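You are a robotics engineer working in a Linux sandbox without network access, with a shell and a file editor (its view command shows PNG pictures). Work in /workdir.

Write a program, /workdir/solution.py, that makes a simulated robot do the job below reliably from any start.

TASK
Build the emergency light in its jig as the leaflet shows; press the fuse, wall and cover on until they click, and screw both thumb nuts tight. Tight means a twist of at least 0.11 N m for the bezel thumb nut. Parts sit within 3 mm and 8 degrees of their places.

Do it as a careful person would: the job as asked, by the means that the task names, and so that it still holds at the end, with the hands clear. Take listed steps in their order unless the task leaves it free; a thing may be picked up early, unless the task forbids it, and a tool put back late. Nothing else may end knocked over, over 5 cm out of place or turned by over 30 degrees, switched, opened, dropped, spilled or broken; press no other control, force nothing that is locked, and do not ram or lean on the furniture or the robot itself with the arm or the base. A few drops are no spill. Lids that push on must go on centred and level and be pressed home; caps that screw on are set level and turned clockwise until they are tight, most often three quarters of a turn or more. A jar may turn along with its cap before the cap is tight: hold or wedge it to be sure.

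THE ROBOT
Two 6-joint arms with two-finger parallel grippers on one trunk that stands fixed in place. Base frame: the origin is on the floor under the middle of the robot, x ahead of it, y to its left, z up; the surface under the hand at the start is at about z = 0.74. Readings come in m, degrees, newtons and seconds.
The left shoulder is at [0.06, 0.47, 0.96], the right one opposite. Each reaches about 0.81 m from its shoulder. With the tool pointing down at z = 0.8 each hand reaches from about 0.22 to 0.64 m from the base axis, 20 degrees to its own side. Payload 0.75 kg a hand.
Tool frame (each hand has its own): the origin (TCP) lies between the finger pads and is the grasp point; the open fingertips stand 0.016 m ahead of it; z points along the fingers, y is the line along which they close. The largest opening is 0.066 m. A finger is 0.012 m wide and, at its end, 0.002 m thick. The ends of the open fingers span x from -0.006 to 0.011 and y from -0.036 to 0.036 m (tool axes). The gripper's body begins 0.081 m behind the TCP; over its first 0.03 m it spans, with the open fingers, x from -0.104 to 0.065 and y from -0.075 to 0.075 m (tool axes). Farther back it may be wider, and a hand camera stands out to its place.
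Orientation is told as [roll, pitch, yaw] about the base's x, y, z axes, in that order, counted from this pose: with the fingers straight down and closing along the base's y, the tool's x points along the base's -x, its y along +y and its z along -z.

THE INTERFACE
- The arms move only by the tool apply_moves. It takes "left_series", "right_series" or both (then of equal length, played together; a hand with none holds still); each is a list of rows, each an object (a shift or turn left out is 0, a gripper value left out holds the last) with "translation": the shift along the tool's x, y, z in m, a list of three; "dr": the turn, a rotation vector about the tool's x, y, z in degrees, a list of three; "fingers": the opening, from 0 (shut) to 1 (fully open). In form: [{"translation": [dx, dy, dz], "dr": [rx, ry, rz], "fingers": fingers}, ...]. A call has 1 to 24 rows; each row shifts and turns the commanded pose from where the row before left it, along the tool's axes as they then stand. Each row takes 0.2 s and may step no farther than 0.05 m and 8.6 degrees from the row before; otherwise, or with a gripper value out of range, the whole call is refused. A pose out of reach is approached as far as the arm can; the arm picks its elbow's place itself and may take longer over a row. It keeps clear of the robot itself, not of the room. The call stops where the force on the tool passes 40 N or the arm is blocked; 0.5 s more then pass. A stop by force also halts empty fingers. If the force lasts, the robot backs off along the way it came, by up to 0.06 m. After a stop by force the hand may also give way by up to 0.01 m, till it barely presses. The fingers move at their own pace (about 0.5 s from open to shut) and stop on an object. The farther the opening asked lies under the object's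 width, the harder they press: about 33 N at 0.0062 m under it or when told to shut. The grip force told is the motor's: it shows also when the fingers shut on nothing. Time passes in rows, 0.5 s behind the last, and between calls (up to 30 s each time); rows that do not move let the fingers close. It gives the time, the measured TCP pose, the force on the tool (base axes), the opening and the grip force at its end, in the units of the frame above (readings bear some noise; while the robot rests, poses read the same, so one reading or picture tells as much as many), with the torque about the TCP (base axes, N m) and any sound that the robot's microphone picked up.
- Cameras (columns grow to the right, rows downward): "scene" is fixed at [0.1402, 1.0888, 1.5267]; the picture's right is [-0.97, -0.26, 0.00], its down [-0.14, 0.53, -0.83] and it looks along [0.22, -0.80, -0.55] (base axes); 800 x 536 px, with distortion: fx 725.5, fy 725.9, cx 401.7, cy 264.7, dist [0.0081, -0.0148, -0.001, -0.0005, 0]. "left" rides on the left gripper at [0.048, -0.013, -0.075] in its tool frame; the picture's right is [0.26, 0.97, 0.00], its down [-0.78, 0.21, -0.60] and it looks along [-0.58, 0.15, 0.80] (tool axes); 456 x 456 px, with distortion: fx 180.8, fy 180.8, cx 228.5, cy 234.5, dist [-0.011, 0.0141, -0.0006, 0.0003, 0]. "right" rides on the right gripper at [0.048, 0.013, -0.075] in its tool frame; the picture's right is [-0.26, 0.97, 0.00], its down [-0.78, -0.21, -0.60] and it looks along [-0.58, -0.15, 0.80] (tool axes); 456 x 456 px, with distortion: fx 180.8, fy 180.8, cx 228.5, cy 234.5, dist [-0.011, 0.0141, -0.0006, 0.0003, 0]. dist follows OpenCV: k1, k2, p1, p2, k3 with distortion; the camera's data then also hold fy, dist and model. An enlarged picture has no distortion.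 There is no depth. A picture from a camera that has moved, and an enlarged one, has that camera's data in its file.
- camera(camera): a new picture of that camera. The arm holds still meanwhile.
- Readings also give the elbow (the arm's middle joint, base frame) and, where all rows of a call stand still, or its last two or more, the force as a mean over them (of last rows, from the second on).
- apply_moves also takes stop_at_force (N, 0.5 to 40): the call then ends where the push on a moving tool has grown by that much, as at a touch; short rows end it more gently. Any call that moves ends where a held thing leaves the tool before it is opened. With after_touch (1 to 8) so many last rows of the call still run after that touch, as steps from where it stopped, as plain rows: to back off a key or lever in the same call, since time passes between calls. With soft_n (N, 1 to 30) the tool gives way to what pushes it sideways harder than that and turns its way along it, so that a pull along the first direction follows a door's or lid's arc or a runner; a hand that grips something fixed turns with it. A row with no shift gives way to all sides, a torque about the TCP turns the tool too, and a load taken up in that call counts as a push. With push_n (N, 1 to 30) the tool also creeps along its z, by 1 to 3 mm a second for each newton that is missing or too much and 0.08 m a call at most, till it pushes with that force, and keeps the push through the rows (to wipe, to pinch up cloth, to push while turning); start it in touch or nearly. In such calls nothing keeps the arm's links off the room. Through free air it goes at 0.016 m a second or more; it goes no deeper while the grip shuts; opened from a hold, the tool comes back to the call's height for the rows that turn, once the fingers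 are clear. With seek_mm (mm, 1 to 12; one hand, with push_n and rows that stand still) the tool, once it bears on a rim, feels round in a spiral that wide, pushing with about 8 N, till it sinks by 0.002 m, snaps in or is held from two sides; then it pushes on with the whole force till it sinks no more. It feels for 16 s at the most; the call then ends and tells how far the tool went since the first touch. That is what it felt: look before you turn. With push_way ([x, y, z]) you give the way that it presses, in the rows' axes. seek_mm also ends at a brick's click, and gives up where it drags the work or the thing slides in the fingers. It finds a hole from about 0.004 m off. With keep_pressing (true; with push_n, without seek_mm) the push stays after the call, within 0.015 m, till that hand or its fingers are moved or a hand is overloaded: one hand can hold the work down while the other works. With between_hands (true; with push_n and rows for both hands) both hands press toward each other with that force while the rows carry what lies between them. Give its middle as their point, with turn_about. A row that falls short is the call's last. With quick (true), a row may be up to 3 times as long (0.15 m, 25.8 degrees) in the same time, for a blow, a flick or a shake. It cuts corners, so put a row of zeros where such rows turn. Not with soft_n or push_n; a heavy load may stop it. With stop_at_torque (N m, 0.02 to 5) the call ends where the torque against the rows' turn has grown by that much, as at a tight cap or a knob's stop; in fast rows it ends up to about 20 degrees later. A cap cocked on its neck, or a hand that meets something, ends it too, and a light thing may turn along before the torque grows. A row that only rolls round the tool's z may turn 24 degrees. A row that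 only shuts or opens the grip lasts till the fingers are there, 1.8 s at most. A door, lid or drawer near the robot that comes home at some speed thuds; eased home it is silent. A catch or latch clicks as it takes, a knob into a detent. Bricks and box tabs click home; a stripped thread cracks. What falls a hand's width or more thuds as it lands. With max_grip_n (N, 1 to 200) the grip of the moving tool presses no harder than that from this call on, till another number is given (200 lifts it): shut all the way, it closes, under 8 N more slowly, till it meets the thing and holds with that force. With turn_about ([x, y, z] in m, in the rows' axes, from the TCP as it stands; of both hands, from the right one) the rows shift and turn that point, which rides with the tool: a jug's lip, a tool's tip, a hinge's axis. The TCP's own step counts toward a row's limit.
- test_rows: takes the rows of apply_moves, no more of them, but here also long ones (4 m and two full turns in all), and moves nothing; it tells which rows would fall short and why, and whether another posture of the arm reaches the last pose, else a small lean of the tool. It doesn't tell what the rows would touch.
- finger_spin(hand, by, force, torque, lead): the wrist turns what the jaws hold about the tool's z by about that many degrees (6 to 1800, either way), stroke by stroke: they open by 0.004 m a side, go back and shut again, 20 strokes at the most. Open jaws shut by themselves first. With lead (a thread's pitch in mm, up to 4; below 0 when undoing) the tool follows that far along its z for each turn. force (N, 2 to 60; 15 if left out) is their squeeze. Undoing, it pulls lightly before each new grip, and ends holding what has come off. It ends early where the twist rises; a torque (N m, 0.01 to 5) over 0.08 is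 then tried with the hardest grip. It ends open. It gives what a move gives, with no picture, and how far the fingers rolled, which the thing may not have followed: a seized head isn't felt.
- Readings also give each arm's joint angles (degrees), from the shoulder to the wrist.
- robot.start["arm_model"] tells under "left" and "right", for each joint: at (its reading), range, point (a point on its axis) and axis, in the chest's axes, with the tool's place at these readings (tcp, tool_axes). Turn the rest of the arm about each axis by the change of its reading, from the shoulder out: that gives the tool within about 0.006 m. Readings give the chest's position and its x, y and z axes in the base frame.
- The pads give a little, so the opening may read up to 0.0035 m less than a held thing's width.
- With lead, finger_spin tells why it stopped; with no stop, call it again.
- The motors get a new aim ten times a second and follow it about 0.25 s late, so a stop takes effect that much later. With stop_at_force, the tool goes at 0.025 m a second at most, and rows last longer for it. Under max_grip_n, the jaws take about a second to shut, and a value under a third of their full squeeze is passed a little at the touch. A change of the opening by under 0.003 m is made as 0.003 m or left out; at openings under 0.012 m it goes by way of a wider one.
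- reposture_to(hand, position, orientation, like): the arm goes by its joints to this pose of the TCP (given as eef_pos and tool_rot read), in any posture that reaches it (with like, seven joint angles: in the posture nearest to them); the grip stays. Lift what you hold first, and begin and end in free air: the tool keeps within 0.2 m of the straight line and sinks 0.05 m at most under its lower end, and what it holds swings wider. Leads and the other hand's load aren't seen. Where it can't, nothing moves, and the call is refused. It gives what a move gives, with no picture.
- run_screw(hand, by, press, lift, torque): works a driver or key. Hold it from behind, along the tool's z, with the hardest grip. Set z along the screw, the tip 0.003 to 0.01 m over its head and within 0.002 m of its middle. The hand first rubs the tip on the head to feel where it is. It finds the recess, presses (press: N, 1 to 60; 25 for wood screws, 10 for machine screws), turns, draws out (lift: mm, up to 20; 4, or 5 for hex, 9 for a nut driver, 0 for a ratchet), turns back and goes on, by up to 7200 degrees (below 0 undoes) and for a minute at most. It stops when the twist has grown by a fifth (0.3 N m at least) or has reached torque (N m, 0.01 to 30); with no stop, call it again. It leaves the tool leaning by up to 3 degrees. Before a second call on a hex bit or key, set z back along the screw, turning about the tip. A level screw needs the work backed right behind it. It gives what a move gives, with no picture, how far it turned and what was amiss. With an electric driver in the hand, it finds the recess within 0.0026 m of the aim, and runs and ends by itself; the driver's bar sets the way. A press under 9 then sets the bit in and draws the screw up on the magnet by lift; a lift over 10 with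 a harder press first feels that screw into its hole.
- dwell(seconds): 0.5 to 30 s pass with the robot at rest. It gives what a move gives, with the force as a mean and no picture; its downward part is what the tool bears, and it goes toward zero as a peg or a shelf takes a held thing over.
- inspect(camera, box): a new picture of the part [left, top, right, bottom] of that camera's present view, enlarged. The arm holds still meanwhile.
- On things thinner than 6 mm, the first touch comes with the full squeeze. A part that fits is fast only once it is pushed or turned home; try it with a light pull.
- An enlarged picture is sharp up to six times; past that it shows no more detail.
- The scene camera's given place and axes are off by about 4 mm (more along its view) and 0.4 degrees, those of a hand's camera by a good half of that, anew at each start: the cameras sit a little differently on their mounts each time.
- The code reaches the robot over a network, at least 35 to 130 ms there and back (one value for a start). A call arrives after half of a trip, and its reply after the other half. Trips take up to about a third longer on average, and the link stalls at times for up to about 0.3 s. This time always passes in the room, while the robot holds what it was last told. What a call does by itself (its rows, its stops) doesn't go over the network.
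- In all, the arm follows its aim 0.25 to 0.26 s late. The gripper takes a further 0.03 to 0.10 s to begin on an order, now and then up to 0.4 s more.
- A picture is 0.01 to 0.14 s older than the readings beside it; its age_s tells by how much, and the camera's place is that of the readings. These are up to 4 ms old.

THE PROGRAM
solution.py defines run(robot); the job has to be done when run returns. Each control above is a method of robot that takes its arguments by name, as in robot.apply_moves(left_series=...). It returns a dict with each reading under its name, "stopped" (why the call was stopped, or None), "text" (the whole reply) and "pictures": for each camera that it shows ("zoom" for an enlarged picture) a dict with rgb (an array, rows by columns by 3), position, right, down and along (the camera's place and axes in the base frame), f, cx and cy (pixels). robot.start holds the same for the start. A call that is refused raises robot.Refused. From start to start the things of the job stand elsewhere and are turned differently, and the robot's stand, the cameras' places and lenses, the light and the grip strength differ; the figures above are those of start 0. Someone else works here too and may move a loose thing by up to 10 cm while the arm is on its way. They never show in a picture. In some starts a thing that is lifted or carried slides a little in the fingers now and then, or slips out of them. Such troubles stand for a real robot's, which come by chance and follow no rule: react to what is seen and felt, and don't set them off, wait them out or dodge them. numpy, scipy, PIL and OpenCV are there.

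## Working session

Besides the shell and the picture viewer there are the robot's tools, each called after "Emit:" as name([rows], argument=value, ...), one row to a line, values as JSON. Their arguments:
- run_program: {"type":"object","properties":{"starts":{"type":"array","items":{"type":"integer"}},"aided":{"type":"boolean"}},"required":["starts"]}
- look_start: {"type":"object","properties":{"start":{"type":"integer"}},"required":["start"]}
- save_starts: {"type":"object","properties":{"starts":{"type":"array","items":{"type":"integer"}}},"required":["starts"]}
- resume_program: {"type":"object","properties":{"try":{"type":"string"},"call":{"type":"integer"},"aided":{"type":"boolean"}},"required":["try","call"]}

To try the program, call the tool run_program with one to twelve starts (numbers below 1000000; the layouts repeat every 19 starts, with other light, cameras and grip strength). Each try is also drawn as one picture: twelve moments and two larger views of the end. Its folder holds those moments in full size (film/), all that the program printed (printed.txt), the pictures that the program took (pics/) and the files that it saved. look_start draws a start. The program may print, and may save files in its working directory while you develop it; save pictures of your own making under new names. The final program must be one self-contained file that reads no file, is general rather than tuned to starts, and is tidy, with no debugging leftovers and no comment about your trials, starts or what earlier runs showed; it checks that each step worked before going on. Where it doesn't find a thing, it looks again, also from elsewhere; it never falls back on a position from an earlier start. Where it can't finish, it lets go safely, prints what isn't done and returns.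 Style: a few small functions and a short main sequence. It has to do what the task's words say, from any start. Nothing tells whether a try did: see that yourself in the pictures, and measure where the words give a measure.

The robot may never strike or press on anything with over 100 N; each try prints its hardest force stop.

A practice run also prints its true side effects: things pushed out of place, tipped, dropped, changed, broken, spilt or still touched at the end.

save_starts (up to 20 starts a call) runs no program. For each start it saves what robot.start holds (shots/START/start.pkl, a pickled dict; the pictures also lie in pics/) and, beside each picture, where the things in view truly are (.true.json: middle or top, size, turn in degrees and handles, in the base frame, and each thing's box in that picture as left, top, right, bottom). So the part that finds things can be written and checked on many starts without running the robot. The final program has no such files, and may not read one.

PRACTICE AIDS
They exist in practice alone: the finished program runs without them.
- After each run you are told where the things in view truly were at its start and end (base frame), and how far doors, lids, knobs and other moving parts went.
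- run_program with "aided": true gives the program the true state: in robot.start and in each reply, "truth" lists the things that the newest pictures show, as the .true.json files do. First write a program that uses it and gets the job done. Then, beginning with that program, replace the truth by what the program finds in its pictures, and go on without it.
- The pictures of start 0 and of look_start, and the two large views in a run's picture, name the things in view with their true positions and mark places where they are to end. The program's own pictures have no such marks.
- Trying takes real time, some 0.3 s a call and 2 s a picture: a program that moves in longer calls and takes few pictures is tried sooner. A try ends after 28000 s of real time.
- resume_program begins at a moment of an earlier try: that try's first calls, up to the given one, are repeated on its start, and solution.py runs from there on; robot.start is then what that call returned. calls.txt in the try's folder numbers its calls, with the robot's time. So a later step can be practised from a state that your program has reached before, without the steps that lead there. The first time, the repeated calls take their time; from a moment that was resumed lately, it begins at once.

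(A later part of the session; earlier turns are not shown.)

Emit:
run_program(starts=[107,108,109,110,111,112,113,125,126,127,128,129], aided=false)

```text
start 107: the program ran to its end; ended at 1411 s after 809 calls; force stops 0; side effects: none; picture: runs/057_start107/film.png
truly, at the start (base frame, m): light chassis middle [0.296, 0.3, 0.759], turned -90.0 degrees; heat sink middle [0.334, 0.141, 0.754], turned 150.0 degrees; lamp lens middle [0.28, -0.036, 0.746], turned -102.0 degrees; reflector cup middle [0.44, 0.186, 0.756], turned -90.0 degrees; led module middle [0.542, 0.2, 0.752], turned -63.0 degrees; reflector cup middle [0.44, 0.122, 0.756], turned -90.0 degrees; led module middle [0.645, 0.266, 0.748], turned -178.0 degrees; lens bezel middle [0.513, -0.274, 0.75], turned -87.0 degrees; red battery contact middle [0.354, -0.2, 0.763], turned -87.0 degrees; black battery contact middle [0.286, -0.203, 0.763], turned -87.0 degrees; changeover relay middle [0.296, -0.26, 0.762], turned -87.0 degrees; charger board middle [0.36, -0.257, 0.757], turned -87.0 degrees; capacitor middle [0.299, -0.317, 0.757], turned -87.0 degrees; switch panel middle [0.437, -0.216, 0.761], turned -87.0 degrees; socket panel middle [0.438, -0.288, 0.761], turned -87.0 degrees; housing wall middle [0.404, 0.3, 0.772], turned -90.0 degrees
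truly, at the end (base frame, m): light chassis middle [0.424, -0.03, 0.767], turned -90.0 degrees; heat sink middle [0.424, -0.03, 0.836], turned 89.0 degrees; lamp lens middle [0.423, -0.03, 0.87], turned -91.0 degrees; reflector cup middle [0.424, -0.01, 0.854], turned -135.0 degrees; led module middle [0.424, -0.051, 0.85], turned -91.0 degrees; reflector cup middle [0.424, -0.05, 0.854], turned -135.0 degrees; led module middle [0.424, -0.009, 0.85], turned 118.0 degrees; lens bezel middle [0.423, -0.03, 0.875], turned -91.0 degrees; switch panel middle [0.393, -0.058, 0.797], turned -90.0 degrees; socket panel middle [0.423, -0.094, 0.797], turned 0.0 degrees; housing wall middle [0.424, -0.03, 0.786], turned -90.0 degrees; lamp cover middle [0.424, -0.03, 0.851], turned -91.0 degrees; bezel thumb nut middle [0.423, -0.086, 0.891], turned -122.0 degrees; bezel thumb nut middle [0.425, 0.026, 0.891], turned -137.0 degrees; electrical parts tray middle [0.398, -0.284, 0.746], turned -86.0 degrees; housing parts tray middle [0.404, 0.238, 0.746], turned -90.0 degrees
The light is built.

start 108: the program ran to its end; ended at 1562 s after 907 calls; force stops 0; side effects: none; picture: runs/057_start108/film.png
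truly, at the start (base frame, m): light chassis middle [0.346, 0.25, 0.759], turned -90.0 degrees; heat sink middle [0.336, 0.104, 0.754], turned -90.0 degrees; lamp lens middle [0.412, 0.104, 0.75], turned -90.0 degrees; reflector cup middle [0.49, 0.136, 0.756], turned -90.0 degrees; led module middle [0.637, 0.193, 0.748], turned -87.0 degrees; reflector cup middle [0.333, -0.048, 0.752], turned -91.0 degrees; led module middle [0.578, 0.152, 0.752], turned -107.0 degrees; lens bezel middle [0.545, -0.341, 0.75], turned -96.0 degrees; red battery contact middle [0.401, -0.243, 0.763], turned -96.0 degrees; black battery contact middle [0.333, -0.235, 0.763], turned -96.0 degrees; changeover relay middle [0.333, -0.292, 0.762], turned -96.0 degrees; charger board middle [0.397, -0.3, 0.757], turned -96.0 degrees; capacitor middle [0.327, -0.349, 0.757], turned -96.0 degrees; switch panel middle [0.48, -0.272, 0.761], turned -96.0 degrees; socket panel middle [0.469, -0.343, 0.761], turned -96.0 degrees; housing wall middle [0.454, 0.25, 0.772], turned -90.0 degrees
truly, at the end (base frame, m): light chassis middle [0.474, -0.08, 0.767], turned -90.0 degrees; heat sink middle [0.474, -0.08, 0.836], turned -91.0 degrees; lamp lens middle [0.474, -0.08, 0.87], turned -90.0 degrees; reflector cup middle [0.474, -0.1, 0.854], turned -120.0 degrees; led module middle [0.474, -0.059, 0.85], turned -132.0 degrees; reflector cup middle [0.474, -0.059, 0.854], turned -91.0 degrees; led module middle [0.473, -0.1, 0.85], turned -124.0 degrees; lens bezel middle [0.475, -0.079, 0.875], turned -90.0 degrees; switch panel middle [0.443, -0.108, 0.797], turned -90.0 degrees; socket panel middle [0.474, -0.144, 0.797], turned 0.0 degrees; housing wall middle [0.474, -0.08, 0.786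], turned -90.0 degrees; lamp cover middle [0.474, -0.08, 0.851], turned -91.0 degrees; bezel thumb nut middle [0.473, -0.136, 0.891], turned -124.0 degrees; bezel thumb nut middle [0.475, -0.024, 0.891], turned -164.0 degrees; electrical parts tray middle [0.434, -0.331, 0.746], turned -96.0 degrees; yellow patch lead middle [0.37, 0.608, 0.742]
The light is built.

start 109: the program ran to its end; ended at 1473 s after 821 calls; force stops 1, the hardest at 49 N; side effects: none; picture: runs/057_start109/film.png
truly, at the start (base frame, m): light chassis middle [0.296, 0.35, 0.759], turned -90.0 degrees; heat sink middle [0.294, 0.069, 0.75], turned 125.0 degrees; lamp lens middle [0.331, 0.206, 0.75], turned -16.0 degrees; reflector cup middle [0.44, 0.236, 0.756], turned -90.0 degrees; led module middle [0.49, 0.24, 0.752], turned -76.0 degrees; reflector cup middle [0.531, 0.051, 0.752], turned 54.0 degrees; led module middle [0.501, 0.185, 0.752], turned 77.0 degrees; lens bezel middle [0.501, -0.228, 0.75], turned -89.0 degrees; red battery contact middle [0.345, -0.147, 0.763], turned -89.0 degrees; black battery contact middle [0.277, -0.148, 0.763], turned -89.0 degrees; changeover relay middle [0.284, -0.205, 0.762], turned -89.0 degrees; charger board middle [0.348, -0.204, 0.757], turned -89.0 degrees; capacitor middle [0.285, -0.262, 0.757], turned -89.0 degrees; switch panel middle [0.428, -0.166, 0.761], turned -89.0 degrees; socket panel middle [0.425, -0.238, 0.761], turned -89.0 degrees; housing wall middle [0.404, 0.35, 0.772], turned -90.0 degrees
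truly, at the end (base frame, m): light chassis middle [0.424, 0.02, 0.767], turned -90.0 degrees; heat sink middle [0.424, 0.02, 0.836], turned 90.0 degrees; lamp lens middle [0.425, 0.02, 0.87], turned -90.0 degrees; reflector cup middle [0.424, 0.04, 0.854], turned -121.0 degrees; led module middle [0.424, -0.001, 0.85], turned -106.0 degrees; reflector cup middle [0.424, -0.001, 0.854], turned 56.0 degrees; led module middle [0.423, 0.04, 0.85], turned 45.0 degrees; lens bezel middle [0.425, 0.02, 0.875], turned -90.0 degrees; switch panel middle [0.393, -0.008, 0.797], turned -90.0 degrees; housing wall middle [0.424, 0.02, 0.786], turned -90.0 degrees; lamp cover middle [0.424, 0.02, 0.851], turned -90.0 degrees; bezel thumb nut middle [0.424, -0.036, 0.891], turned -137.0 degrees; bezel thumb nut middle [0.424, 0.076, 0.891], turned -42.0 degrees; housing parts tray middle [0.404, 0.288, 0.746], turned -90.0 degrees; electrical parts tray middle [0.384, -0.233, 0.746], turned -89.0 degrees; yellow patch lead middle [0.32, 0.708, 0.742]
the left arm stopped: stopped in row 4 (left hand): the force on the tool passed its limit at 49 N (the readings are from after the stop); the commanded pose is now the measured one
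The light is built.

start 110: the program ran to its end; ended at 1679 s after 1041 calls; force stops 0; side effects: none; picture: runs/057_start110/film.png
truly, at the start (base frame, m): light chassis middle [0.396, 0.2, 0.759], turned -90.0 degrees; heat sink middle [0.448, 0.054, 0.754], turned 46.0 degrees; lamp lens middle [0.399, -0.059, 0.746], turned 177.0 degrees; reflector cup middle [0.54, 0.086, 0.756], turned -90.0 degrees; led module middle [0.622, 0.072, 0.752], turned 25.0 degrees; reflector cup middle [0.63, -0.149, 0.752], turned -74.0 degrees; led module middle [0.6, 0.01, 0.752], turned -122.0 degrees; lens bezel middle [0.605, -0.371, 0.75], turned -85.0 degrees; red battery contact middle [0.444, -0.302, 0.763], turned -85.0 degrees; black battery contact middle [0.377, -0.308, 0.763], turned -85.0 degrees; changeover relay middle [0.388, -0.364, 0.762], turned -85.0 degrees; charger board middle [0.452, -0.359, 0.757], turned -85.0 degrees; capacitor middle [0.393, -0.421, 0.757], turned -85.0 degrees; switch panel middle [0.528, -0.315, 0.761], turned -85.0 degrees; socket panel middle [0.531, -0.387, 0.761], turned -85.0 degrees; housing wall middle [0.504, 0.2, 0.772], turned -90.0 degrees
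truly, at the end (base frame, m): light chassis middle [0.524, -0.13, 0.767], turned -90.0 degrees; heat sink middle [0.524, -0.13, 0.836], turned 89.0 degrees; lamp lens middle [0.524, -0.129, 0.87], turned -91.0 degrees; reflector cup middle [0.524, -0.15, 0.854], turned -61.0 degrees; led module middle [0.524, -0.109, 0.85], turned -2.0 degrees; reflector cup middle [0.524, -0.109, 0.854], turned -43.0 degrees; led module middle [0.524, -0.15, 0.85], turned -129.0 degrees; lens bezel middle [0.524, -0.129, 0.875], turned -91.0 degrees; switch panel middle [0.493, -0.158, 0.797], turned -90.0 degrees; socket panel middle [0.524, -0.194, 0.797], turned -1.0 degrees; housing wall middle [0.524, -0.13, 0.786], turned -90.0 degrees; lamp cover middle [0.524, -0.13, 0.851], turned -91.0 degrees; bezel thumb nut middle [0.523, -0.186, 0.891], turned -119.0 degrees; bezel thumb nut middle [0.525, -0.074, 0.891], turned -121.0 degrees; yellow patch lead middle [0.42, 0.558, 0.742]; electrical parts tray middle [0.49, -0.382, 0.746], turned -85.0 degrees
The light is built.

start 111: the program ran to its end; ended at 1548 s after 894 calls; force stops 0; side effects: none; picture: runs/057_start111/film.png
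truly, at the start (base frame, m): light chassis middle [0.296, 0.2, 0.759], turned -90.0 degrees; heat sink middle [0.286, 0.054, 0.754], turned -90.0 degrees; lamp lens middle [0.548, -0.085, 0.746], turned -53.0 degrees; reflector cup middle [0.44, 0.086, 0.756], turned -90.0 degrees; led module middle [0.518, 0.009, 0.752], turned 17.0 degrees; reflector cup middle [0.303, -0.066, 0.752], turned -18.0 degrees; led module middle [0.59, 0.182, 0.748], turned -19.0 degrees; lens bezel middle [0.652, -0.443, 0.746], turned -88.0 degrees; red battery contact middle [0.347, -0.302, 0.763], turned -91.0 degrees; black battery contact middle [0.279, -0.301, 0.763], turned -91.0 degrees; changeover relay middle [0.285, -0.358, 0.762], turned -91.0 degrees; charger board middle [0.349, -0.359, 0.757], turned -91.0 degrees; capacitor middle [0.285, -0.415, 0.757], turned -91.0 degrees; switch panel middle [0.429, -0.322, 0.761], turned -91.0 degrees; socket panel middle [0.426, -0.394, 0.761], turned -91.0 degrees; housing wall middle [0.404, 0.2, 0.772], turned -90.0 degrees
truly, at the end (base frame, m): light chassis middle [0.423, -0.129, 0.767], turned -90.0 degrees; heat sink middle [0.423, -0.129, 0.836], turned -90.0 degrees; lamp lens middle [0.423, -0.128, 0.87], turned -90.0 degrees; reflector cup middle [0.424, -0.149, 0.854], turned -73.0 degrees; led module middle [0.423, -0.108, 0.85], turned -58.0 degrees; reflector cup middle [0.423, -0.108, 0.854], turned -33.0 degrees; led module middle [0.424, -0.149, 0.85], turned -47.0 degrees; lens bezel middle [0.424, -0.129, 0.875], turned -90.0 degrees; red battery contact middle [0.443, -0.106, 0.777], turned -90.0 degrees; black battery contact middle [0.403, -0.106, 0.777], turned 90.0 degrees; switch panel middle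 [0.393, -0.157, 0.797], turned -90.0 degrees; socket panel middle [0.423, -0.194, 0.797], turned 0.0 degrees; housing wall middle [0.423, -0.129, 0.786], turned -90.0 degrees; lamp cover middle [0.423, -0.129, 0.851], turned -90.0 degrees; bezel thumb nut middle [0.424, -0.185, 0.891], turned -103.0 degrees; bezel thumb nut middle [0.423, -0.073, 0.891], turned -85.0 degrees
the right arm stopped: stopped in row 16 (right hand): the held thing left the tool; the commanded pose is now the measured one
the switch has slipped out of the fingers
the left arm stopped: stopped in row 5 (left hand): the held thing left the tool; the commanded pose is now the measured one
the lens has slipped out of the fingers
The light is built.

start 112: the program ran to its end; ended at 1482 s after 850 calls; force stops 0; side effects: none; picture: runs/057_start112/film.png
truly, at the start (base frame, m): light chassis middle [0.331, 0.366, 0.759], turned -94.0 degrees; heat sink middle [0.334, 0.045, 0.75], turned 13.0 degrees; lamp lens middle [0.387, 0.216, 0.75], turned -94.0 degrees; reflector cup middle [0.467, 0.243, 0.756], turned -94.0 degrees; led module middle [0.535, 0.231, 0.752], turned -127.0 degrees; reflector cup middle [0.484, 0.17, 0.756], turned -7.0 degrees; led module middle [0.698, 0.258, 0.748], turned -35.0 degrees; lens bezel middle [0.545, -0.241, 0.75], turned -92.0 degrees; red battery contact middle [0.394, -0.153, 0.763], turned -92.0 degrees; black battery contact middle [0.326, -0.151, 0.763], turned -92.0 degrees; changeover relay middle [0.33, -0.208, 0.762], turned -92.0 degrees; charger board middle [0.394, -0.21, 0.757], turned -92.0 degrees; capacitor middle [0.328, -0.265, 0.757], turned -92.0 degrees; switch panel middle [0.475, -0.176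, 0.761], turned -92.0 degrees; socket panel middle [0.47, -0.248, 0.761], turned -92.0 degrees; housing wall middle [0.439, 0.359, 0.772], turned -94.0 degrees
truly, at the end (base frame, m): light chassis middle [0.474, 0.02, 0.767], turned -90.0 degrees; heat sink middle [0.474, 0.02, 0.836], turned -90.0 degrees; lamp lens middle [0.474, 0.019, 0.87], turned -90.0 degrees; reflector cup middle [0.474, 0.04, 0.854], turned -140.0 degrees; led module middle [0.474, 0.04, 0.85], turned -174.0 degrees; reflector cup middle [0.474, -0.001, 0.854], turned -67.0 degrees; led module middle [0.474, -0.001, 0.85], turned -70.0 degrees; lens bezel middle [0.474, 0.019, 0.875], turned -90.0 degrees; switch panel middle [0.443, -0.008, 0.797], turned -90.0 degrees; housing wall middle [0.474, 0.02, 0.786], turned -90.0 degrees; lamp cover middle [0.474, 0.02, 0.851], turned -90.0 degrees; bezel thumb nut middle [0.474, -0.036, 0.891], turned -133.0 degrees; bezel thumb nut middle [0.474, 0.076, 0.891], turned -177.0 degrees; housing parts tray middle [0.435, 0.297, 0.746], turned -94.0 degrees; electrical parts tray middle [0.432, -0.242, 0.746], turned -92.0 degrees; yellow patch lead middle [0.37, 0.708, 0.742]
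The light is built.

start 113: the program ran to its end; ended at 1534 s after 891 calls; force stops 0; side effects: none; picture: runs/057_start113/film.png
truly, at the start (base frame, m): light chassis middle [0.346, 0.35, 0.759], turned -90.0 degrees; heat sink middle [0.357, 0.072, 0.75], turned 114.0 degrees; lamp lens middle [0.391, 0.184, 0.75], turned 21.0 degrees; reflector cup middle [0.49, 0.236, 0.756], turned -90.0 degrees; led module middle [0.594, 0.224, 0.752], turned -40.0 degrees; reflector cup middle [0.583, 0.025, 0.752], turned -148.0 degrees; led module middle [0.539, 0.247, 0.752], turned -115.0 degrees; lens bezel middle [0.544, -0.194, 0.75], turned 92.0 degrees; red battery contact middle [0.395, -0.15, 0.763], turned -93.0 degrees; black battery contact middle [0.327, -0.146, 0.763], turned -93.0 degrees; changeover relay middle [0.331, -0.203, 0.762], turned -93.0 degrees; charger board middle [0.395, -0.207, 0.757], turned -93.0 degrees; capacitor middle [0.328, -0.26, 0.757], turned -93.0 degrees; switch panel middle [0.476, -0.174, 0.761], turned -93.0 degrees; socket panel middle [0.47, -0.246, 0.761], turned -93.0 degrees; housing wall middle [0.454, 0.35, 0.772], turned -90.0 degrees
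truly, at the end (base frame, m): light chassis middle [0.474, 0.02, 0.767], turned -90.0 degrees; heat sink middle [0.474, 0.02, 0.836], turned 91.0 degrees; lamp lens middle [0.474, 0.02, 0.87], turned -90.0 degrees; reflector cup middle [0.473, 0.04, 0.854], turned -132.0 degrees; led module middle [0.474, 0.0, 0.85], turned -55.0 degrees; reflector cup middle [0.474, 0.0, 0.854], turned -148.0 degrees; led module middle [0.474, 0.04, 0.85], turned 177.0 degrees; lens bezel middle [0.474, 0.02, 0.875], turned 90.0 degrees; switch panel middle [0.443, -0.008, 0.797], turned -90.0 degrees; housing wall middle [0.474, 0.02, 0.786], turned -90.0 degrees; lamp cover middle [0.474, 0.02, 0.851], turned -89.0 degrees; bezel thumb nut middle [0.474, -0.036, 0.891], turned -160.0 degrees; bezel thumb nut middle [0.473, 0.076, 0.891], turned 166.0 degrees; housing parts tray middle [0.454, 0.288, 0.746], turned -90.0 degrees; electrical parts tray middle [0.433, -0.236, 0.746], turned -93.0 degrees; yellow patch lead middle [0.37, 0.708, 0.742]
the left arm stopped: stopped in row 5 (left hand): the held thing left the tool; the commanded pose is now the measured one
the cover has slipped out of the fingers
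The light is built.

start 125: the program ran to its end; ended at 1432 s after 796 calls; force stops 0; side effects: none; picture: runs/057_start125/film.png
truly, at the start (base frame, m): light chassis middle [0.294, 0.284, 0.759], turned -85.0 degrees; heat sink middle [0.295, 0.138, 0.754], turned -85.0 degrees; lamp lens middle [0.371, 0.144, 0.75], turned -85.0 degrees; reflector cup middle [0.446, 0.182, 0.756], turned -85.0 degrees; led module middle [0.546, 0.17, 0.752], turned -168.0 degrees; reflector cup middle [0.301, -0.059, 0.752], turned -10.0 degrees; led module middle [0.527, 0.124, 0.752], turned -85.0 degrees; lens bezel middle [0.493, -0.271, 0.75], turned -84.0 degrees; red battery contact middle [0.331, -0.205, 0.763], turned -84.0 degrees; black battery contact middle [0.264, -0.211, 0.763], turned -84.0 degrees; changeover relay middle [0.276, -0.267, 0.762], turned -84.0 degrees; charger board middle [0.339, -0.261, 0.757], turned -84.0 degrees; capacitor middle [0.281, -0.324, 0.757], turned -84.0 degrees; switch panel middle [0.415, -0.217, 0.761], turned -84.0 degrees; socket panel middle [0.419, -0.288, 0.761], turned -84.0 degrees; housing wall middle [0.401, 0.292, 0.772], turned -85.0 degrees
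truly, at the end (base frame, m): light chassis middle [0.424, -0.03, 0.767], turned -90.0 degrees; heat sink middle [0.424, -0.03, 0.836], turned -90.0 degrees; lamp lens middle [0.425, -0.029, 0.87], turned -90.0 degrees; reflector cup middle [0.425, -0.05, 0.854], turned -102.0 degrees; led module middle [0.425, -0.05, 0.85], turned 161.0 degrees; reflector cup middle [0.424, -0.01, 0.854], turned -11.0 degrees; led module middle [0.425, -0.009, 0.85], turned -131.0 degrees; lens bezel middle [0.424, -0.03, 0.875], turned -90.0 degrees; switch panel middle [0.393, -0.058, 0.797], turned -90.0 degrees; socket panel middle [0.424, -0.094, 0.797], turned 0.0 degrees; housing wall middle [0.424, -0.03, 0.786], turned -90.0 degrees; lamp cover middle [0.424, -0.03, 0.851], turned -90.0 degrees; bezel thumb nut middle [0.424, -0.086, 0.891], turned -110.0 degrees; electrical parts tray middle [0.377, -0.288, 0.746], turned -84.0 degrees; housing parts tray middle [0.406, 0.231, 0.746], turned -85.0 degrees; yellow patch lead middle [0.32, 0.658, 0.742]
The light is built.

start 126: the program ran to its end; ended at 1481 s after 837 calls; force stops 0; side effects: none; picture: runs/057_start126/film.png
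truly, at the start (base frame, m): light chassis middle [0.296, 0.3, 0.759], turned -90.0 degrees; heat sink middle [0.334, 0.141, 0.754], turned 150.0 degrees; lamp lens middle [0.28, -0.036, 0.746], turned -102.0 degrees; reflector cup middle [0.44, 0.186, 0.756], turned -90.0 degrees; led module middle [0.542, 0.2, 0.752], turned -63.0 degrees; reflector cup middle [0.44, 0.122, 0.756], turned -90.0 degrees; led module middle [0.645, 0.267, 0.748], turned -178.0 degrees; lens bezel middle [0.513, -0.274, 0.75], turned -87.0 degrees; red battery contact middle [0.354, -0.2, 0.763], turned -87.0 degrees; black battery contact middle [0.286, -0.203, 0.763], turned -87.0 degrees; changeover relay middle [0.296, -0.26, 0.762], turned -87.0 degrees; charger board middle [0.36, -0.256, 0.757], turned -87.0 degrees; capacitor middle [0.299, -0.317, 0.757], turned -87.0 degrees; switch panel middle [0.437, -0.215, 0.761], turned -87.0 degrees; socket panel middle [0.438, -0.287, 0.761], turned -87.0 degrees; housing wall middle [0.404, 0.3, 0.772], turned -90.0 degrees
truly, at the end (base frame, m): light chassis middle [0.424, -0.03, 0.767], turned -90.0 degrees; heat sink middle [0.424, -0.03, 0.836], turned 90.0 degrees; lamp lens middle [0.425, -0.03, 0.87], turned -91.0 degrees; reflector cup middle [0.425, -0.01, 0.854], turned -135.0 degrees; led module middle [0.425, -0.05, 0.85], turned -91.0 degrees; reflector cup middle [0.424, -0.049, 0.854], turned -136.0 degrees; led module middle [0.425, -0.009, 0.85], turned 136.0 degrees; lens bezel middle [0.424, -0.03, 0.875], turned -91.0 degrees; switch panel middle [0.393, -0.058, 0.797], turned -90.0 degrees; socket panel middle [0.424, -0.094, 0.797], turned 0.0 degrees; housing wall middle [0.424, -0.03, 0.786],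 turned -90.0 degrees; lamp cover middle [0.424, -0.03, 0.851], turned -90.0 degrees; bezel thumb nut middle [0.424, -0.086, 0.891], turned -118.0 degrees; bezel thumb nut middle [0.424, 0.026, 0.891], turned -133.0 degrees; electrical parts tray middle [0.399, -0.284, 0.746], turned -87.0 degrees; housing parts tray middle [0.404, 0.238, 0.746], turned -90.0 degrees
The light is built.

start 127: the program ran to its end; ended at 1595 s after 896 calls; force stops 0; side effects: none; picture: runs/057_start127/film.png
truly, at the start (base frame, m): light chassis middle [0.346, 0.25, 0.759], turned -90.0 degrees; heat sink middle [0.336, 0.104, 0.754], turned -90.0 degrees; lamp lens middle [0.412, 0.104, 0.75], turned -90.0 degrees; reflector cup middle [0.49, 0.136, 0.756], turned -90.0 degrees; led module middle [0.637, 0.192, 0.748], turned -87.0 degrees; reflector cup middle [0.333, -0.048, 0.752], turned -91.0 degrees; led module middle [0.578, 0.152, 0.752], turned -107.0 degrees; lens bezel middle [0.545, -0.342, 0.75], turned -96.0 degrees; red battery contact middle [0.401, -0.243, 0.763], turned -96.0 degrees; black battery contact middle [0.333, -0.235, 0.763], turned -96.0 degrees; changeover relay middle [0.333, -0.293, 0.762], turned -96.0 degrees; charger board middle [0.397, -0.3, 0.757], turned -96.0 degrees; capacitor middle [0.327, -0.349, 0.757], turned -96.0 degrees; switch panel middle [0.48, -0.272, 0.761], turned -96.0 degrees; socket panel middle [0.469, -0.343, 0.761], turned -96.0 degrees; housing wall middle [0.454, 0.25, 0.772], turned -90.0 degrees
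truly, at the end (base frame, m): light chassis middle [0.474, -0.08, 0.767], turned -90.0 degrees; heat sink middle [0.474, -0.08, 0.836], turned -91.0 degrees; lamp lens middle [0.473, -0.079, 0.87], turned -90.0 degrees; reflector cup middle [0.473, -0.1, 0.854], turned -105.0 degrees; led module middle [0.474, -0.059, 0.85], turned -134.0 degrees; reflector cup middle [0.474, -0.059, 0.854], turned -106.0 degrees; led module middle [0.473, -0.1, 0.85], turned -123.0 degrees; lens bezel middle [0.474, -0.079, 0.875], turned -90.0 degrees; red battery contact middle [0.494, -0.057, 0.777], turned -90.0 degrees; black battery contact middle [0.454, -0.056, 0.777], turned 90.0 degrees; switch panel middle [0.443, -0.107, 0.797], turned -90.0 degrees; socket panel middle [0.474, -0.144, 0.797], turned -1.0 degrees; housing wall middle [0.474, -0.08, 0.786], turned -90.0 degrees; lamp cover middle [0.474, -0.08, 0.851], turned -91.0 degrees; bezel thumb nut middle [0.473, -0.136, 0.891], turned -121.0 degrees; bezel thumb nut middle [0.474, -0.024, 0.891], turned -148.0 degrees
The light is built.

start 128: the program ran to its end; ended at 1299 s after 771 calls; force stops 0; side effects: none; picture: runs/057_start128/film.png
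truly, at the start (base frame, m): light chassis middle [0.296, 0.35, 0.759], turned -90.0 degrees; heat sink middle [0.294, 0.069, 0.75], turned 125.0 degrees; lamp lens middle [0.331, 0.206, 0.75], turned -16.0 degrees; reflector cup middle [0.44, 0.236, 0.756], turned -90.0 degrees; led module middle [0.49, 0.24, 0.752], turned -76.0 degrees; reflector cup middle [0.531, 0.051, 0.752], turned 54.0 degrees; led module middle [0.501, 0.185, 0.752], turned 77.0 degrees; lens bezel middle [0.501, -0.228, 0.75], turned -89.0 degrees; red battery contact middle [0.345, -0.147, 0.763], turned -89.0 degrees; black battery contact middle [0.277, -0.148, 0.763], turned -89.0 degrees; changeover relay middle [0.284, -0.205, 0.762], turned -89.0 degrees; charger board middle [0.348, -0.204, 0.757], turned -89.0 degrees; capacitor middle [0.285, -0.262, 0.757], turned -89.0 degrees; switch panel middle [0.428, -0.166, 0.761], turned -89.0 degrees; socket panel middle [0.425, -0.238, 0.761], turned -89.0 degrees; housing wall middle [0.404, 0.35, 0.772], turned -90.0 degrees
truly, at the end (base frame, m): light chassis middle [0.424, 0.02, 0.767], turned -90.0 degrees; heat sink middle [0.424, 0.02, 0.836], turned 91.0 degrees; lamp lens middle [0.423, 0.021, 0.87], turned -90.0 degrees; reflector cup middle [0.423, 0.0, 0.854], turned -134.0 degrees; led module middle [0.424, 0.0, 0.85], turned -116.0 degrees; reflector cup middle [0.423, 0.041, 0.854], turned 71.0 degrees; led module middle [0.423, 0.041, 0.85], turned 45.0 degrees; lens bezel middle [0.52, -0.001, 0.746], turned -81.0 degrees; switch panel middle [0.393, -0.009, 0.797], turned -90.0 degrees; socket panel middle [0.424, -0.045, 0.797], turned 0.0 degrees; housing wall middle [0.424, 0.02, 0.786], turned -90.0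 degrees; lamp cover middle [0.424, 0.02, 0.851], turned -89.0 degrees; bezel thumb nut middle [0.345, -0.269, 0.754], turned -89.0 degrees; bezel thumb nut middle [0.346, -0.319, 0.754], turned -89.0 degrees; housing parts tray middle [0.404, 0.288, 0.746], turned -90.0 degrees; electrical parts tray middle [0.387, -0.232, 0.746], turned -89.0 degrees
the left arm stopped: stopped in row 5 (left hand): the held thing left the tool; the commanded pose is now the measured one
the cover has slipped out of the fingers
the right arm stopped: stopped in row 9 (right hand): the held thing left the tool; the commanded pose is now the measured one
the bezel has slipped out of the fingers
the bezel lies upside down
no arm can turn the bezel over
the bezel lies upside down
no arm can turn the bezel over
the bezel lies upside down
no arm can turn the bezel over
the bezel lies upside down
no arm can turn the bezel over
the bezel lies upside down
no arm can turn the bezel over
the bezel lies upside down
no arm can turn the bezel over
the bezel lies upside down
no arm can turn the bezel over
Not done: fit the bezel, fit the left nut, fit the right nut, tighten the left nut, tighten the right nut

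start 129: the program ran to its end; ended at 1693 s after 1047 calls; force stops 0; side effects: none; picture: runs/057_start129/film.png
truly, at the start (base frame, m): light chassis middle [0.396, 0.2, 0.759], turned -90.0 degrees; heat sink middle [0.448, 0.054, 0.754], turned 46.0 degrees; lamp lens middle [0.399, -0.059, 0.746], turned 177.0 degrees; reflector cup middle [0.54, 0.086, 0.756], turned -90.0 degrees; led module middle [0.622, 0.072, 0.752], turned 25.0 degrees; reflector cup middle [0.63, -0.148, 0.752], turned -74.0 degrees; led module middle [0.6, 0.01, 0.752], turned -122.0 degrees; lens bezel middle [0.605, -0.371, 0.75], turned -85.0 degrees; red battery contact middle [0.444, -0.302, 0.763], turned -85.0 degrees; black battery contact middle [0.377, -0.308, 0.763], turned -85.0 degrees; changeover relay middle [0.388, -0.364, 0.762], turned -85.0 degrees; charger board middle [0.452, -0.359, 0.757], turned -85.0 degrees; capacitor middle [0.393, -0.421, 0.757], turned -85.0 degrees; switch panel middle [0.528, -0.315, 0.761], turned -85.0 degrees; socket panel middle [0.531, -0.387, 0.761], turned -85.0 degrees; housing wall middle [0.504, 0.2, 0.772], turned -90.0 degrees
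truly, at the end (base frame, m): light chassis middle [0.524, -0.13, 0.767], turned -90.0 degrees; heat sink middle [0.524, -0.13, 0.836], turned 89.0 degrees; lamp lens middle [0.524, -0.129, 0.87], turned -91.0 degrees; reflector cup middle [0.524, -0.149, 0.854], turned -79.0 degrees; led module middle [0.525, -0.109, 0.85], turned -7.0 degrees; reflector cup middle [0.524, -0.109, 0.854], turned -45.0 degrees; led module middle [0.524, -0.15, 0.85], turned -121.0 degrees; lens bezel middle [0.524, -0.129, 0.875], turned -91.0 degrees; switch panel middle [0.493, -0.158, 0.797], turned -90.0 degrees; housing wall middle [0.524, -0.13, 0.786], turned -90.0 degrees; lamp cover middle [0.524, -0.13, 0.851], turned -91.0 degrees; bezel thumb nut middle [0.523, -0.186, 0.891], turned -107.0 degrees; bezel thumb nut middle [0.525, -0.074, 0.891], turned -173.0 degrees; yellow patch lead middle [0.42, 0.558, 0.742]; electrical parts tray middle [0.492, -0.381, 0.746], turned -85.0 degrees; yellow plug middle [0.526, 0.582, 0.746], turned -90.0 degrees
The light is built.
```

```bash
cd /workdir && ls runs/057_start128 runs/057_start128/film | head -40; tail -60 runs/057_start128/calls.txt | cut -c1-200 | head -70; grep -n "left the tool" -i runs/057_start128/calls.txt | cut -c1-250
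```

```text
runs/057_start128:
calls.txt
film
film.png
pics
printed.txt
solution.py

runs/057_start128/film:
00_0s.png
01_38s.png
02_74s.png
03_110s.png
04_204s.png
05_288s.png
06_455s.png
07_628s.png
08_822s.png
09_962s.png
10_1125s.png
11_1299s.png
712 1189.4 s apply_moves
713 1189.5 s inspect
714 1189.6 s inspect
715 1191.2 s apply_moves
716 1191.3 s inspect
717 1191.5 s inspect
718 1196.4 s apply_moves
719 1200.4 s apply_moves
720 1200.5 s inspect
721 1203.6 s apply_moves
722 1207.6 s apply_moves
723 1210.8 s apply_moves
724 1210.9 s inspect
725 1211.0 s inspect
726 1214.2 s apply_moves
727 1217.3 s apply_moves
728 1217.5 s inspect
729 1217.6 s inspect
730 1225.9 s apply_moves
731 1229.0 s apply_moves
732 1229.1 s inspect
733 1229.3 s inspect
734 1232.5 s apply_moves
735 1235.7 s apply_moves
736 1235.8 s inspect
737 1235.9 s inspect
738 1237.2 s apply_moves
739 1238.0 s apply_moves
740 1241.2 s apply_moves
741 1244.4 s apply_moves
742 1244.5 s inspect
743 1244.6 s inspect
744 1246.2 s apply_moves
745 1246.3 s inspect
746 1246.4 s inspect
747 1251.1 s apply_moves
748 1255.3 s apply_moves
749 1256.5 s apply_moves
750 1256.6 s inspect
751 1259.6 s apply_moves
752 1263.5 s apply_moves
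753 1266.7 s apply_moves
754 1266.8 s inspect
755 1266.9 s inspect
756 1270.1 s apply_moves
757 1273.5 s apply_moves
758 1273.6 s inspect
759 1273.7 s inspect
760 1282.6 s apply_moves
761 1285.7 s apply_moves
762 1285.8 s inspect
763 1286.0 s inspect
764 1289.2 s apply_moves
765 1292.4 s apply_moves
766 1292.5 s inspect
767 1292.6 s inspect
768 1293.8 s apply_moves
769 1294.6 s apply_moves
770 1296.0 s apply_moves
771 1299.2 s apply_moves
```

View /workdir/runs/057_start128/film.png

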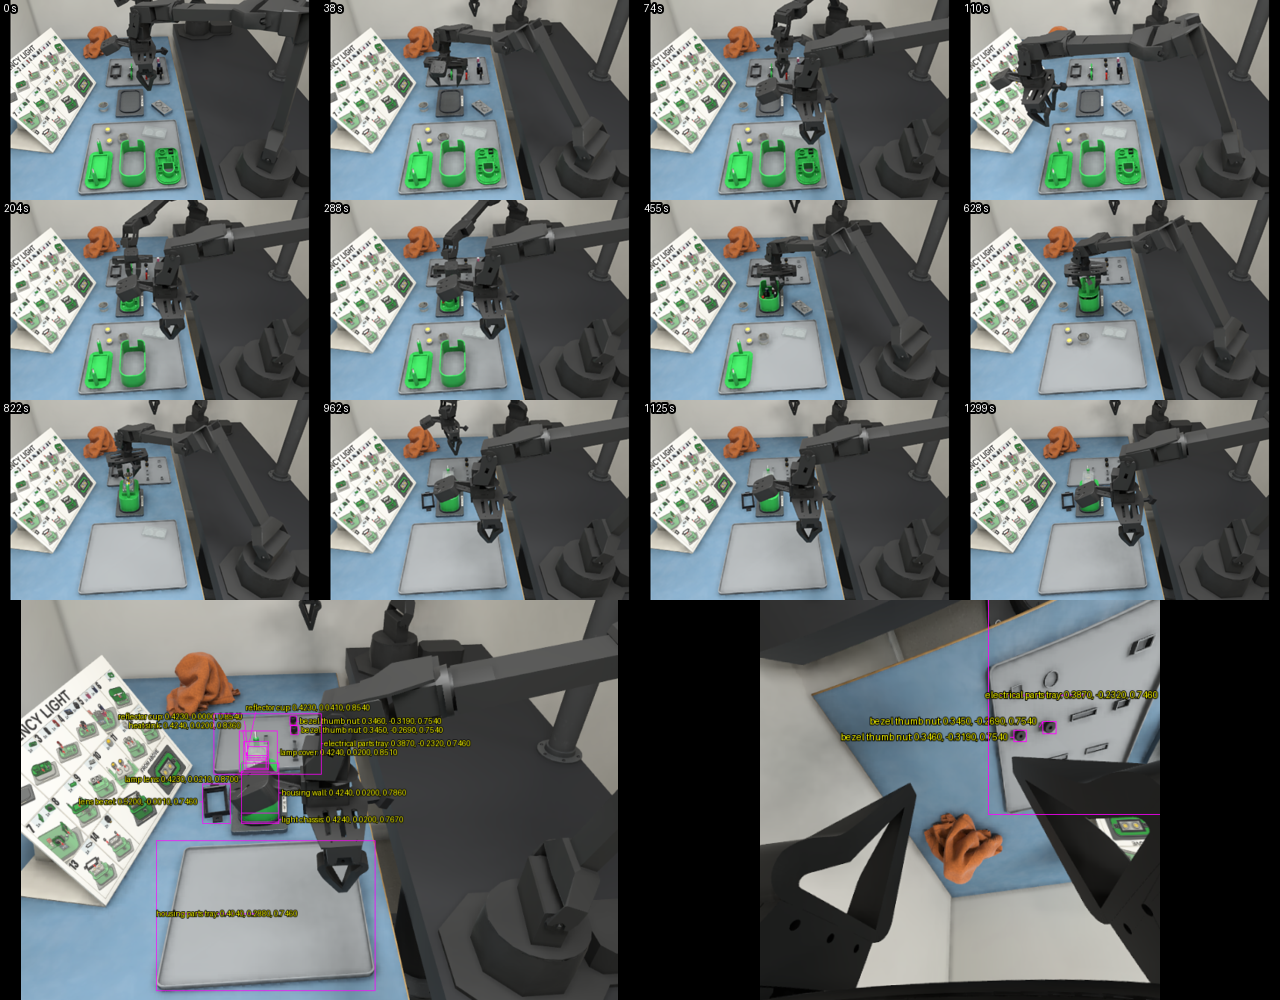

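```bash
cd /workdir && cat dev/harness.py dev/lib2.py dev/mk.sh dev/exp30.py; ls -d runs/*start14 runs/*start52 runs/*start71 runs/*start90 runs/*start109 runs/*start33 2>/dev/null; for d in runs/*start14 runs/*start52 runs/*start71 runs/*start90; do echo $d; ls $d | grep -v "^fit" | head -50 | tr '\n' ' '; echo; done
```

```text
# ================================================================ DEV HARNESS
import pickle, time, signal, traceback, sys, os, json
np.set_printoptions(precision=2, suppress=True, linewidth=220)
LOG = open('log.txt', 'a')
SPY = None
RECORDS = []


def log(*a):
    LOG.write(' '.join(map(str, ['[%d %.0f]' % (SPY.n, SPY.clock) if SPY else '', *a])) + '\n'); LOG.flush()


def record(name, view, shape, before, seen, others):
    if name.startswith('sight') and not os.environ.get('ALLREC'):
        return
    d = untwist(inv(before) @ seen.pose)
    k = len(RECORDS)
    RECORDS.append(name)
    log('  fit#%d %s m=%.2f n=%d d=%s' % (k, name, seen.match, seen.points, d))
    os.makedirs('fits', exist_ok=True)
    to = inv(view.camera)
    P, _ = edge_points(view, shape, to @ seen.pose, others.at(to))
    with open('fits/%04d.pkl' % k, 'wb') as f:
        pickle.dump(dict(name=name, n=SPY.n if SPY else 0, jpg=cv2.imencode('.jpg', view.rgb, [1, 93])[1], f=view.f, centre=view.centre,
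                         camera=view.camera, before=before, pose=seen.pose, match=seen.match,
                         uv=view.pixels(moved(to @ seen.pose, P)).astype(np.float32), gap=getattr(view, 'gap', None),
                         mount=getattr(view, 'mount', None), scene=getattr(view, 'scene', None)), f)


def checkpoint(tag, bench, shots=None):
    arms = [dict({k: v for k, v in vars(a).items() if k not in ('robot', 'chain', 'sightings', 'finger_fits', 'held', 'reply', 'lens')},
                 held=a.held and a.held.name, chain=vars(a.chain), lens={k: v for k, v in a.lens.items() if k != 'rgb'},
                 reply={k: v for k, v in a.reply.items() if k != 'pictures'},
                 sightings=[(q, t.name, tuple(s)) for q, t, s in a.sightings], finger_fits=[tuple(s) for s in a.finger_fits]) for a in bench.arms]
    things = {n: {k: v for k, v in vars(t).items() if k not in ('kind', 'shape', 'corners', 'sides')} for n, t in bench.things.items()}
    for d in things.values():
        m = d.get('move')
        d['move'] = m and (m.cost, bench.arms.index(m.arm), tuple(m.grasp), m.ends)
    sh = [(dict(rgb=v.rgb, f=v.f, cx=v.centre[0], cy=v.centre[1]), v.camera, vars(v.fingers), bench.arms.index(a), q) for v, a, q in shots or []]
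    things['$'] = {k: v for k, v in vars(bench).items() if k not in ('arms', 'things')}
    pickle.dump((arms, things, sh, SPY.n, dict(SPY.truth)), open('ck_%s.pkl' % tag.replace(' ', '_'), 'wb'))
    log('CHECKPOINT', tag, 'call', SPY.n)


def restore(path, robot):
    arms, things, sh, n, truth = pickle.load(open(path, 'rb'))
    b = Bench.__new__(Bench)
    b.things, b.arms = {}, []
    vars(b).update(things.pop('$', {}))
    for name, d in things.items():
        b.things[name] = Thing(name)
        vars(b.things[name]).update(d)
    for d in arms:
        a = Arm.__new__(Arm)
        vars(a).update(dict(clicks=0, opening=66, sag=np.zeros(6), balks=[]), **d)
        a.robot, a.held, a.chain = robot, d['held'] and b.things[d['held']], Chain.__new__(Chain)
        vars(a.chain).update(d['chain'])
        a.sightings, a.finger_fits = [(q, b.things[t], Fit(*s)) for q, t, s in d['sightings']], [Fit(*s) for s in d['finger_fits']]
        if not hasattr(a, 'told_shift'):
            read = camera_pose(a.lens) @ inv(a.told_mount)
            a.told_mount = pose(*CAMERA_PLACE[a.side], rot=a.told_mount[:3, :3])
            a.told_shift = (camera_pose(a.lens) - read @ a.told_mount)[:3, 3]
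        b.arms.append(a)
    for t in b.things.values():
        t.move = t.move and Move(t.move[0], b.arms[t.move[1]], Grasp(*t.move[2]), t.move[3])
    if robot:
        robot.n, robot.truth = n, truth
    return b, [(View(p, c, Shape(**f)), b.arms[i], q) for p, c, f, i, q in sh], truth


TRUE = {'chassis': 'light chassis', 'sink': 'heat sink', 'lens': 'lamp lens', 'cup': 'reflector cup', 'led': 'led module', 'bezel': 'lens bezel',
        'red contact': 'red battery contact', 'black contact': 'black battery contact', 'relay': 'changeover relay', 'board': 'charger board',
        'capacitor': 'capacitor', 'switch': 'switch panel', 'socket': 'socket panel', 'wall': 'housing wall', 'cover': 'lamp cover', 'fuse': 'fuse', 'nut': 'nut', 'jig': 'jig'}


def truth_of(thing):
    key = TRUE.get(thing.name) or TRUE[thing.name.split()[-1]]
    c = [t for t in SPY.last.get('truth') or [] if key in t['name']]
    if c:
        t = min(c, key=lambda t: norm(np.array(t['centre'][:2]) * 1000 - thing.pose[:2, 3]))
        return np.array(t['centre']) * 1000, 'yaw', t['yaw'], 'tilt', t.get('tilt'), t['foot_top_z']


class Timeout(BaseException):
    pass


def _alarm(*a):
    raise Timeout()


class Spy:
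    def __init__(s, robot):
        s.r, s.n, s.start, s.Refused, s.t0, s.truth, s.clock, s.last = robot, 0, robot.start, robot.Refused, time.time(), {}, 0, robot.start
        s.see(robot.start)

    def see(s, r):
        for t in r.get('truth') or []:
            s.truth[(t['name'], tuple(t['centre']))] = dict(t, call=s.n)

    def __getattr__(s, name):
        if name.startswith('__'):
        f = getattr(s.r, name)

        def call(**k):
            if time.time() - s.t0 > LIMIT:
                raise Timeout()
            s.n += 1
            r = f(**k)
            s.clock = r.get('clock', s.clock)
            s.last = r
            s.see(r)
            extra = [l for l in r['text'].split('\n') if not l.startswith(('clock', 'left_', 'right_', 'chest', 'left joints', 'right joints', 'truth', 'stops so far'))]
            if (extra and name != 'inspect') or r.get('heard'):
                log('TEXT', name, extra, repr(r.get('heard')))
            return r
        return call


_run = globals().get('run')
_plan = plan


def plan(bench, thing, seating):
    best = _plan(bench, thing, seating)
    if best.arm: log('PLAN', thing.name, best.arm.side, 'cost %.1f' % best.cost, 'lean', round(np.degrees(np.arcsin(-best.grasp.tool[2, 0]))),
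        'grasp', (best.grasp.tool @ PINCH)[:3, 3], round(yaw_of(best.grasp.tool @ pose(rot=DOWN))), 'to', best.ends[1][:3, 3], round(yaw_of(best.ends[1])),
        'stretch', [round(best.arm.chain.stretch(e @ best.grasp.tool)) for e in best.ends])
    return best



def run(robot):
    global SPY
    signal.signal(signal.SIGALRM, _alarm)
    signal.alarm(LIMIT + 60)
    SPY = spy = Spy(robot)
    try:
        dev_run(spy)
    except Timeout:
        print('WATCHDOG')
        traceback.print_exc(file=LOG)
    except Exception:
        traceback.print_exc(file=LOG)
        print('Trace', traceback.format_exc()[-300:])
    signal.alarm(0)
    LOG.flush()
    print('END calls', spy.n, 'clock', spy.clock, 'real', round(time.time() - spy.t0), 'cpu', round(time.process_time()))
import os,glob
os.makedirs('/tmp/w',exist_ok=True);os.chdir('/tmp/w')
for f in sorted(glob.glob('/workdir/src/*.py')): exec(compile(open(f).read(),f,'exec'))
exec(open('/workdir/dev/harness.py').read())
exec('\n'.join(open('/workdir/dev/lib.py').read().split('\n')[2:]))
QUIET=False
def log(*a):
    if not QUIET: print(*a)
def record(*a): pass
def checkpoint(*a): pass
def fitpic(run,k,size=300,gamma=.7,dots=True):
    d=pickle.load(open(glob.glob(f'/workdir/runs/{run}/fits/%04d.pkl'%k)[0],'rb'));im=(255*(cv2.imdecode(d['jpg'],1)/255.)**gamma).astype(np.uint8)
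    s=size/456;im=cv2.resize(im,(size,size),interpolation=cv2.INTER_AREA if s<1 else cv2.INTER_CUBIC)
    if dots:
        for u in (d['uv']+.5)*s-.5: cv2.circle(im,(int(u[0]*16),int(u[1]*16)),9,(255,0,255),-1,cv2.LINE_AA,4)
    cv2.putText(im,'%d %s %.2f'%(k,d['name'],d['match']),(3,12),0,.42,(255,255,0));return im
def loadfit(path):
    d=pickle.load(open(path,'rb'))
    v=View(dict(rgb=cv2.imdecode(d['jpg'],1),f=d['f'],cx=d['centre'][0],cy=d['centre'][1]),d['camera'])
    return v,d
def fits_named(pred,runs='034_*'):
    out=[]
    for r in sorted(glob.glob('/workdir/runs/'+runs)):
        for l in open(r+'/log.txt'):
            if 'fit#' in l:
                k=int(l.split('fit#')[1].split()[0]); name=l.split('fit#')[1].split(' ',1)[1].split(' m=')[0]; m=float(l.split(' m=')[1].split()[0]); n=int(l[1:].split()[0])
                if pred(name,m,n): out.append((r.split('/')[-1],k,name,m,n,r+'/fits/%04d.pkl'%k))
    return out
#!/bin/bash
# mk.sh experiment.py : builds a dev solution.py
cd /workdir; cat src/*.py dev/harness.py $1 > solution.py; python -c "import ast;ast.parse(open('solution.py').read())"
LIMIT=480
def flip_on_purpose(bench, thing):
    z = {'sink': 8, 'lens': 7, 'bezel': 4}[thing.name]
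    for _ in range(3):
        thing.take_for(Kind(KINDS[thing.name].shape, 180, [h._replace(z=z) for h in OVERTURNED[thing.name].holds]))
        turn_over(bench, thing)
        if thing.move.ends[1][2,2]<.5: break
        find_again(bench,thing)
    thing.fallen = True
def dev_run(robot):
    bench,_,_=restore('/workdir/runs/048_start86/ck_after_fit_the_cover.pkl',robot)
    for name in ('sink','bezel'):
        thing=bench.things[name]
        try:
            log('FLIP',name,truth_of(thing))
            if not persist(bench,flip_on_purpose,thing): continue
            log('FLIPPED',name,truth_of(thing))
            checkpoint('flipped '+name,bench)
            print(name, persist(bench,recover,thing))
            log('RECOVERED',name,truth_of(thing))
            if name=='sink': print(persist(bench,fit_part,thing))
        except Mishap as m:
            print(name,'mishap',m); back_off(bench)
    persist(bench,clear_away)
runs/014_start14
runs/043_start52
runs/048_start71
runs/050_start90
runs/057_start109
runs/014_start14
calls.txt ck_shots.pkl ck_stock.pkl film film.png log.txt pics printed.txt solution.py 
runs/043_start52
calls.txt ck_after_find_the_jig.pkl ck_after_find_the_parts.pkl ck_after_fit_the_bezel.pkl ck_after_fit_the_black_contact.pkl ck_after_fit_the_board.pkl ck_after_fit_the_capacitor.pkl ck_after_fit_the_chassis.pkl ck_after_fit_the_cover.pkl ck_after_fit_the_fuse.pkl ck_after_fit_the_left_cup.pkl ck_after_fit_the_left_led.pkl ck_after_fit_the_left_nut.pkl ck_after_fit_the_lens.pkl ck_after_fit_the_red_contact.pkl ck_after_fit_the_relay.pkl ck_after_fit_the_right_cup.pkl ck_after_fit_the_right_led.pkl ck_after_fit_the_right_nut.pkl ck_after_fit_the_sink.pkl ck_after_fit_the_socket.pkl ck_after_fit_the_switch.pkl ck_after_fit_the_wall.pkl ck_after_tighten_the_left_nut.pkl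 ck_after_tighten_the_right_nut.pkl ck_held_bezel.pkl ck_held_black_contact.pkl ck_held_board.pkl ck_held_capacitor.pkl ck_held_chassis.pkl ck_held_cover.pkl ck_held_fuse.pkl ck_held_left_cup.pkl ck_held_left_led.pkl ck_held_left_nut.pkl ck_held_lens.pkl ck_held_red_contact.pkl ck_held_relay.pkl ck_held_right_cup.pkl ck_held_right_led.pkl ck_held_right_nut.pkl ck_held_sink.pkl ck_held_socket.pkl ck_held_switch.pkl ck_held_wall.pkl ck_shots.pkl film film.png log.txt pics 
runs/048_start71
calls.txt ck_after_find_the_jig.pkl ck_after_find_the_parts.pkl ck_after_fit_the_bezel.pkl ck_after_fit_the_black_contact.pkl ck_after_fit_the_board.pkl ck_after_fit_the_capacitor.pkl ck_after_fit_the_chassis.pkl ck_after_fit_the_cover.pkl ck_after_fit_the_fuse.pkl ck_after_fit_the_left_cup.pkl ck_after_fit_the_left_led.pkl ck_after_fit_the_left_nut.pkl ck_after_fit_the_lens.pkl ck_after_fit_the_red_contact.pkl ck_after_fit_the_relay.pkl ck_after_fit_the_right_cup.pkl ck_after_fit_the_right_led.pkl ck_after_fit_the_right_nut.pkl ck_after_fit_the_sink.pkl ck_after_fit_the_socket.pkl ck_after_fit_the_switch.pkl ck_after_fit_the_wall.pkl ck_after_tighten_the_left_nut.pkl ck_after_tighten_the_right_nut.pkl ck_held_bezel.pkl ck_held_black_contact.pkl ck_held_board.pkl ck_held_capacitor.pkl ck_held_chassis.pkl ck_held_cover.pkl ck_held_fuse.pkl ck_held_left_cup.pkl ck_held_left_led.pkl ck_held_left_nut.pkl ck_held_lens.pkl ck_held_red_contact.pkl ck_held_relay.pkl ck_held_right_cup.pkl ck_held_right_led.pkl ck_held_right_nut.pkl ck_held_sink.pkl ck_held_socket.pkl ck_held_switch.pkl ck_held_wall.pkl ck_shots.pkl film film.png log.txt pics 
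runs/050_start90
calls.txt film film.png pics printed.txt solution.py 
```

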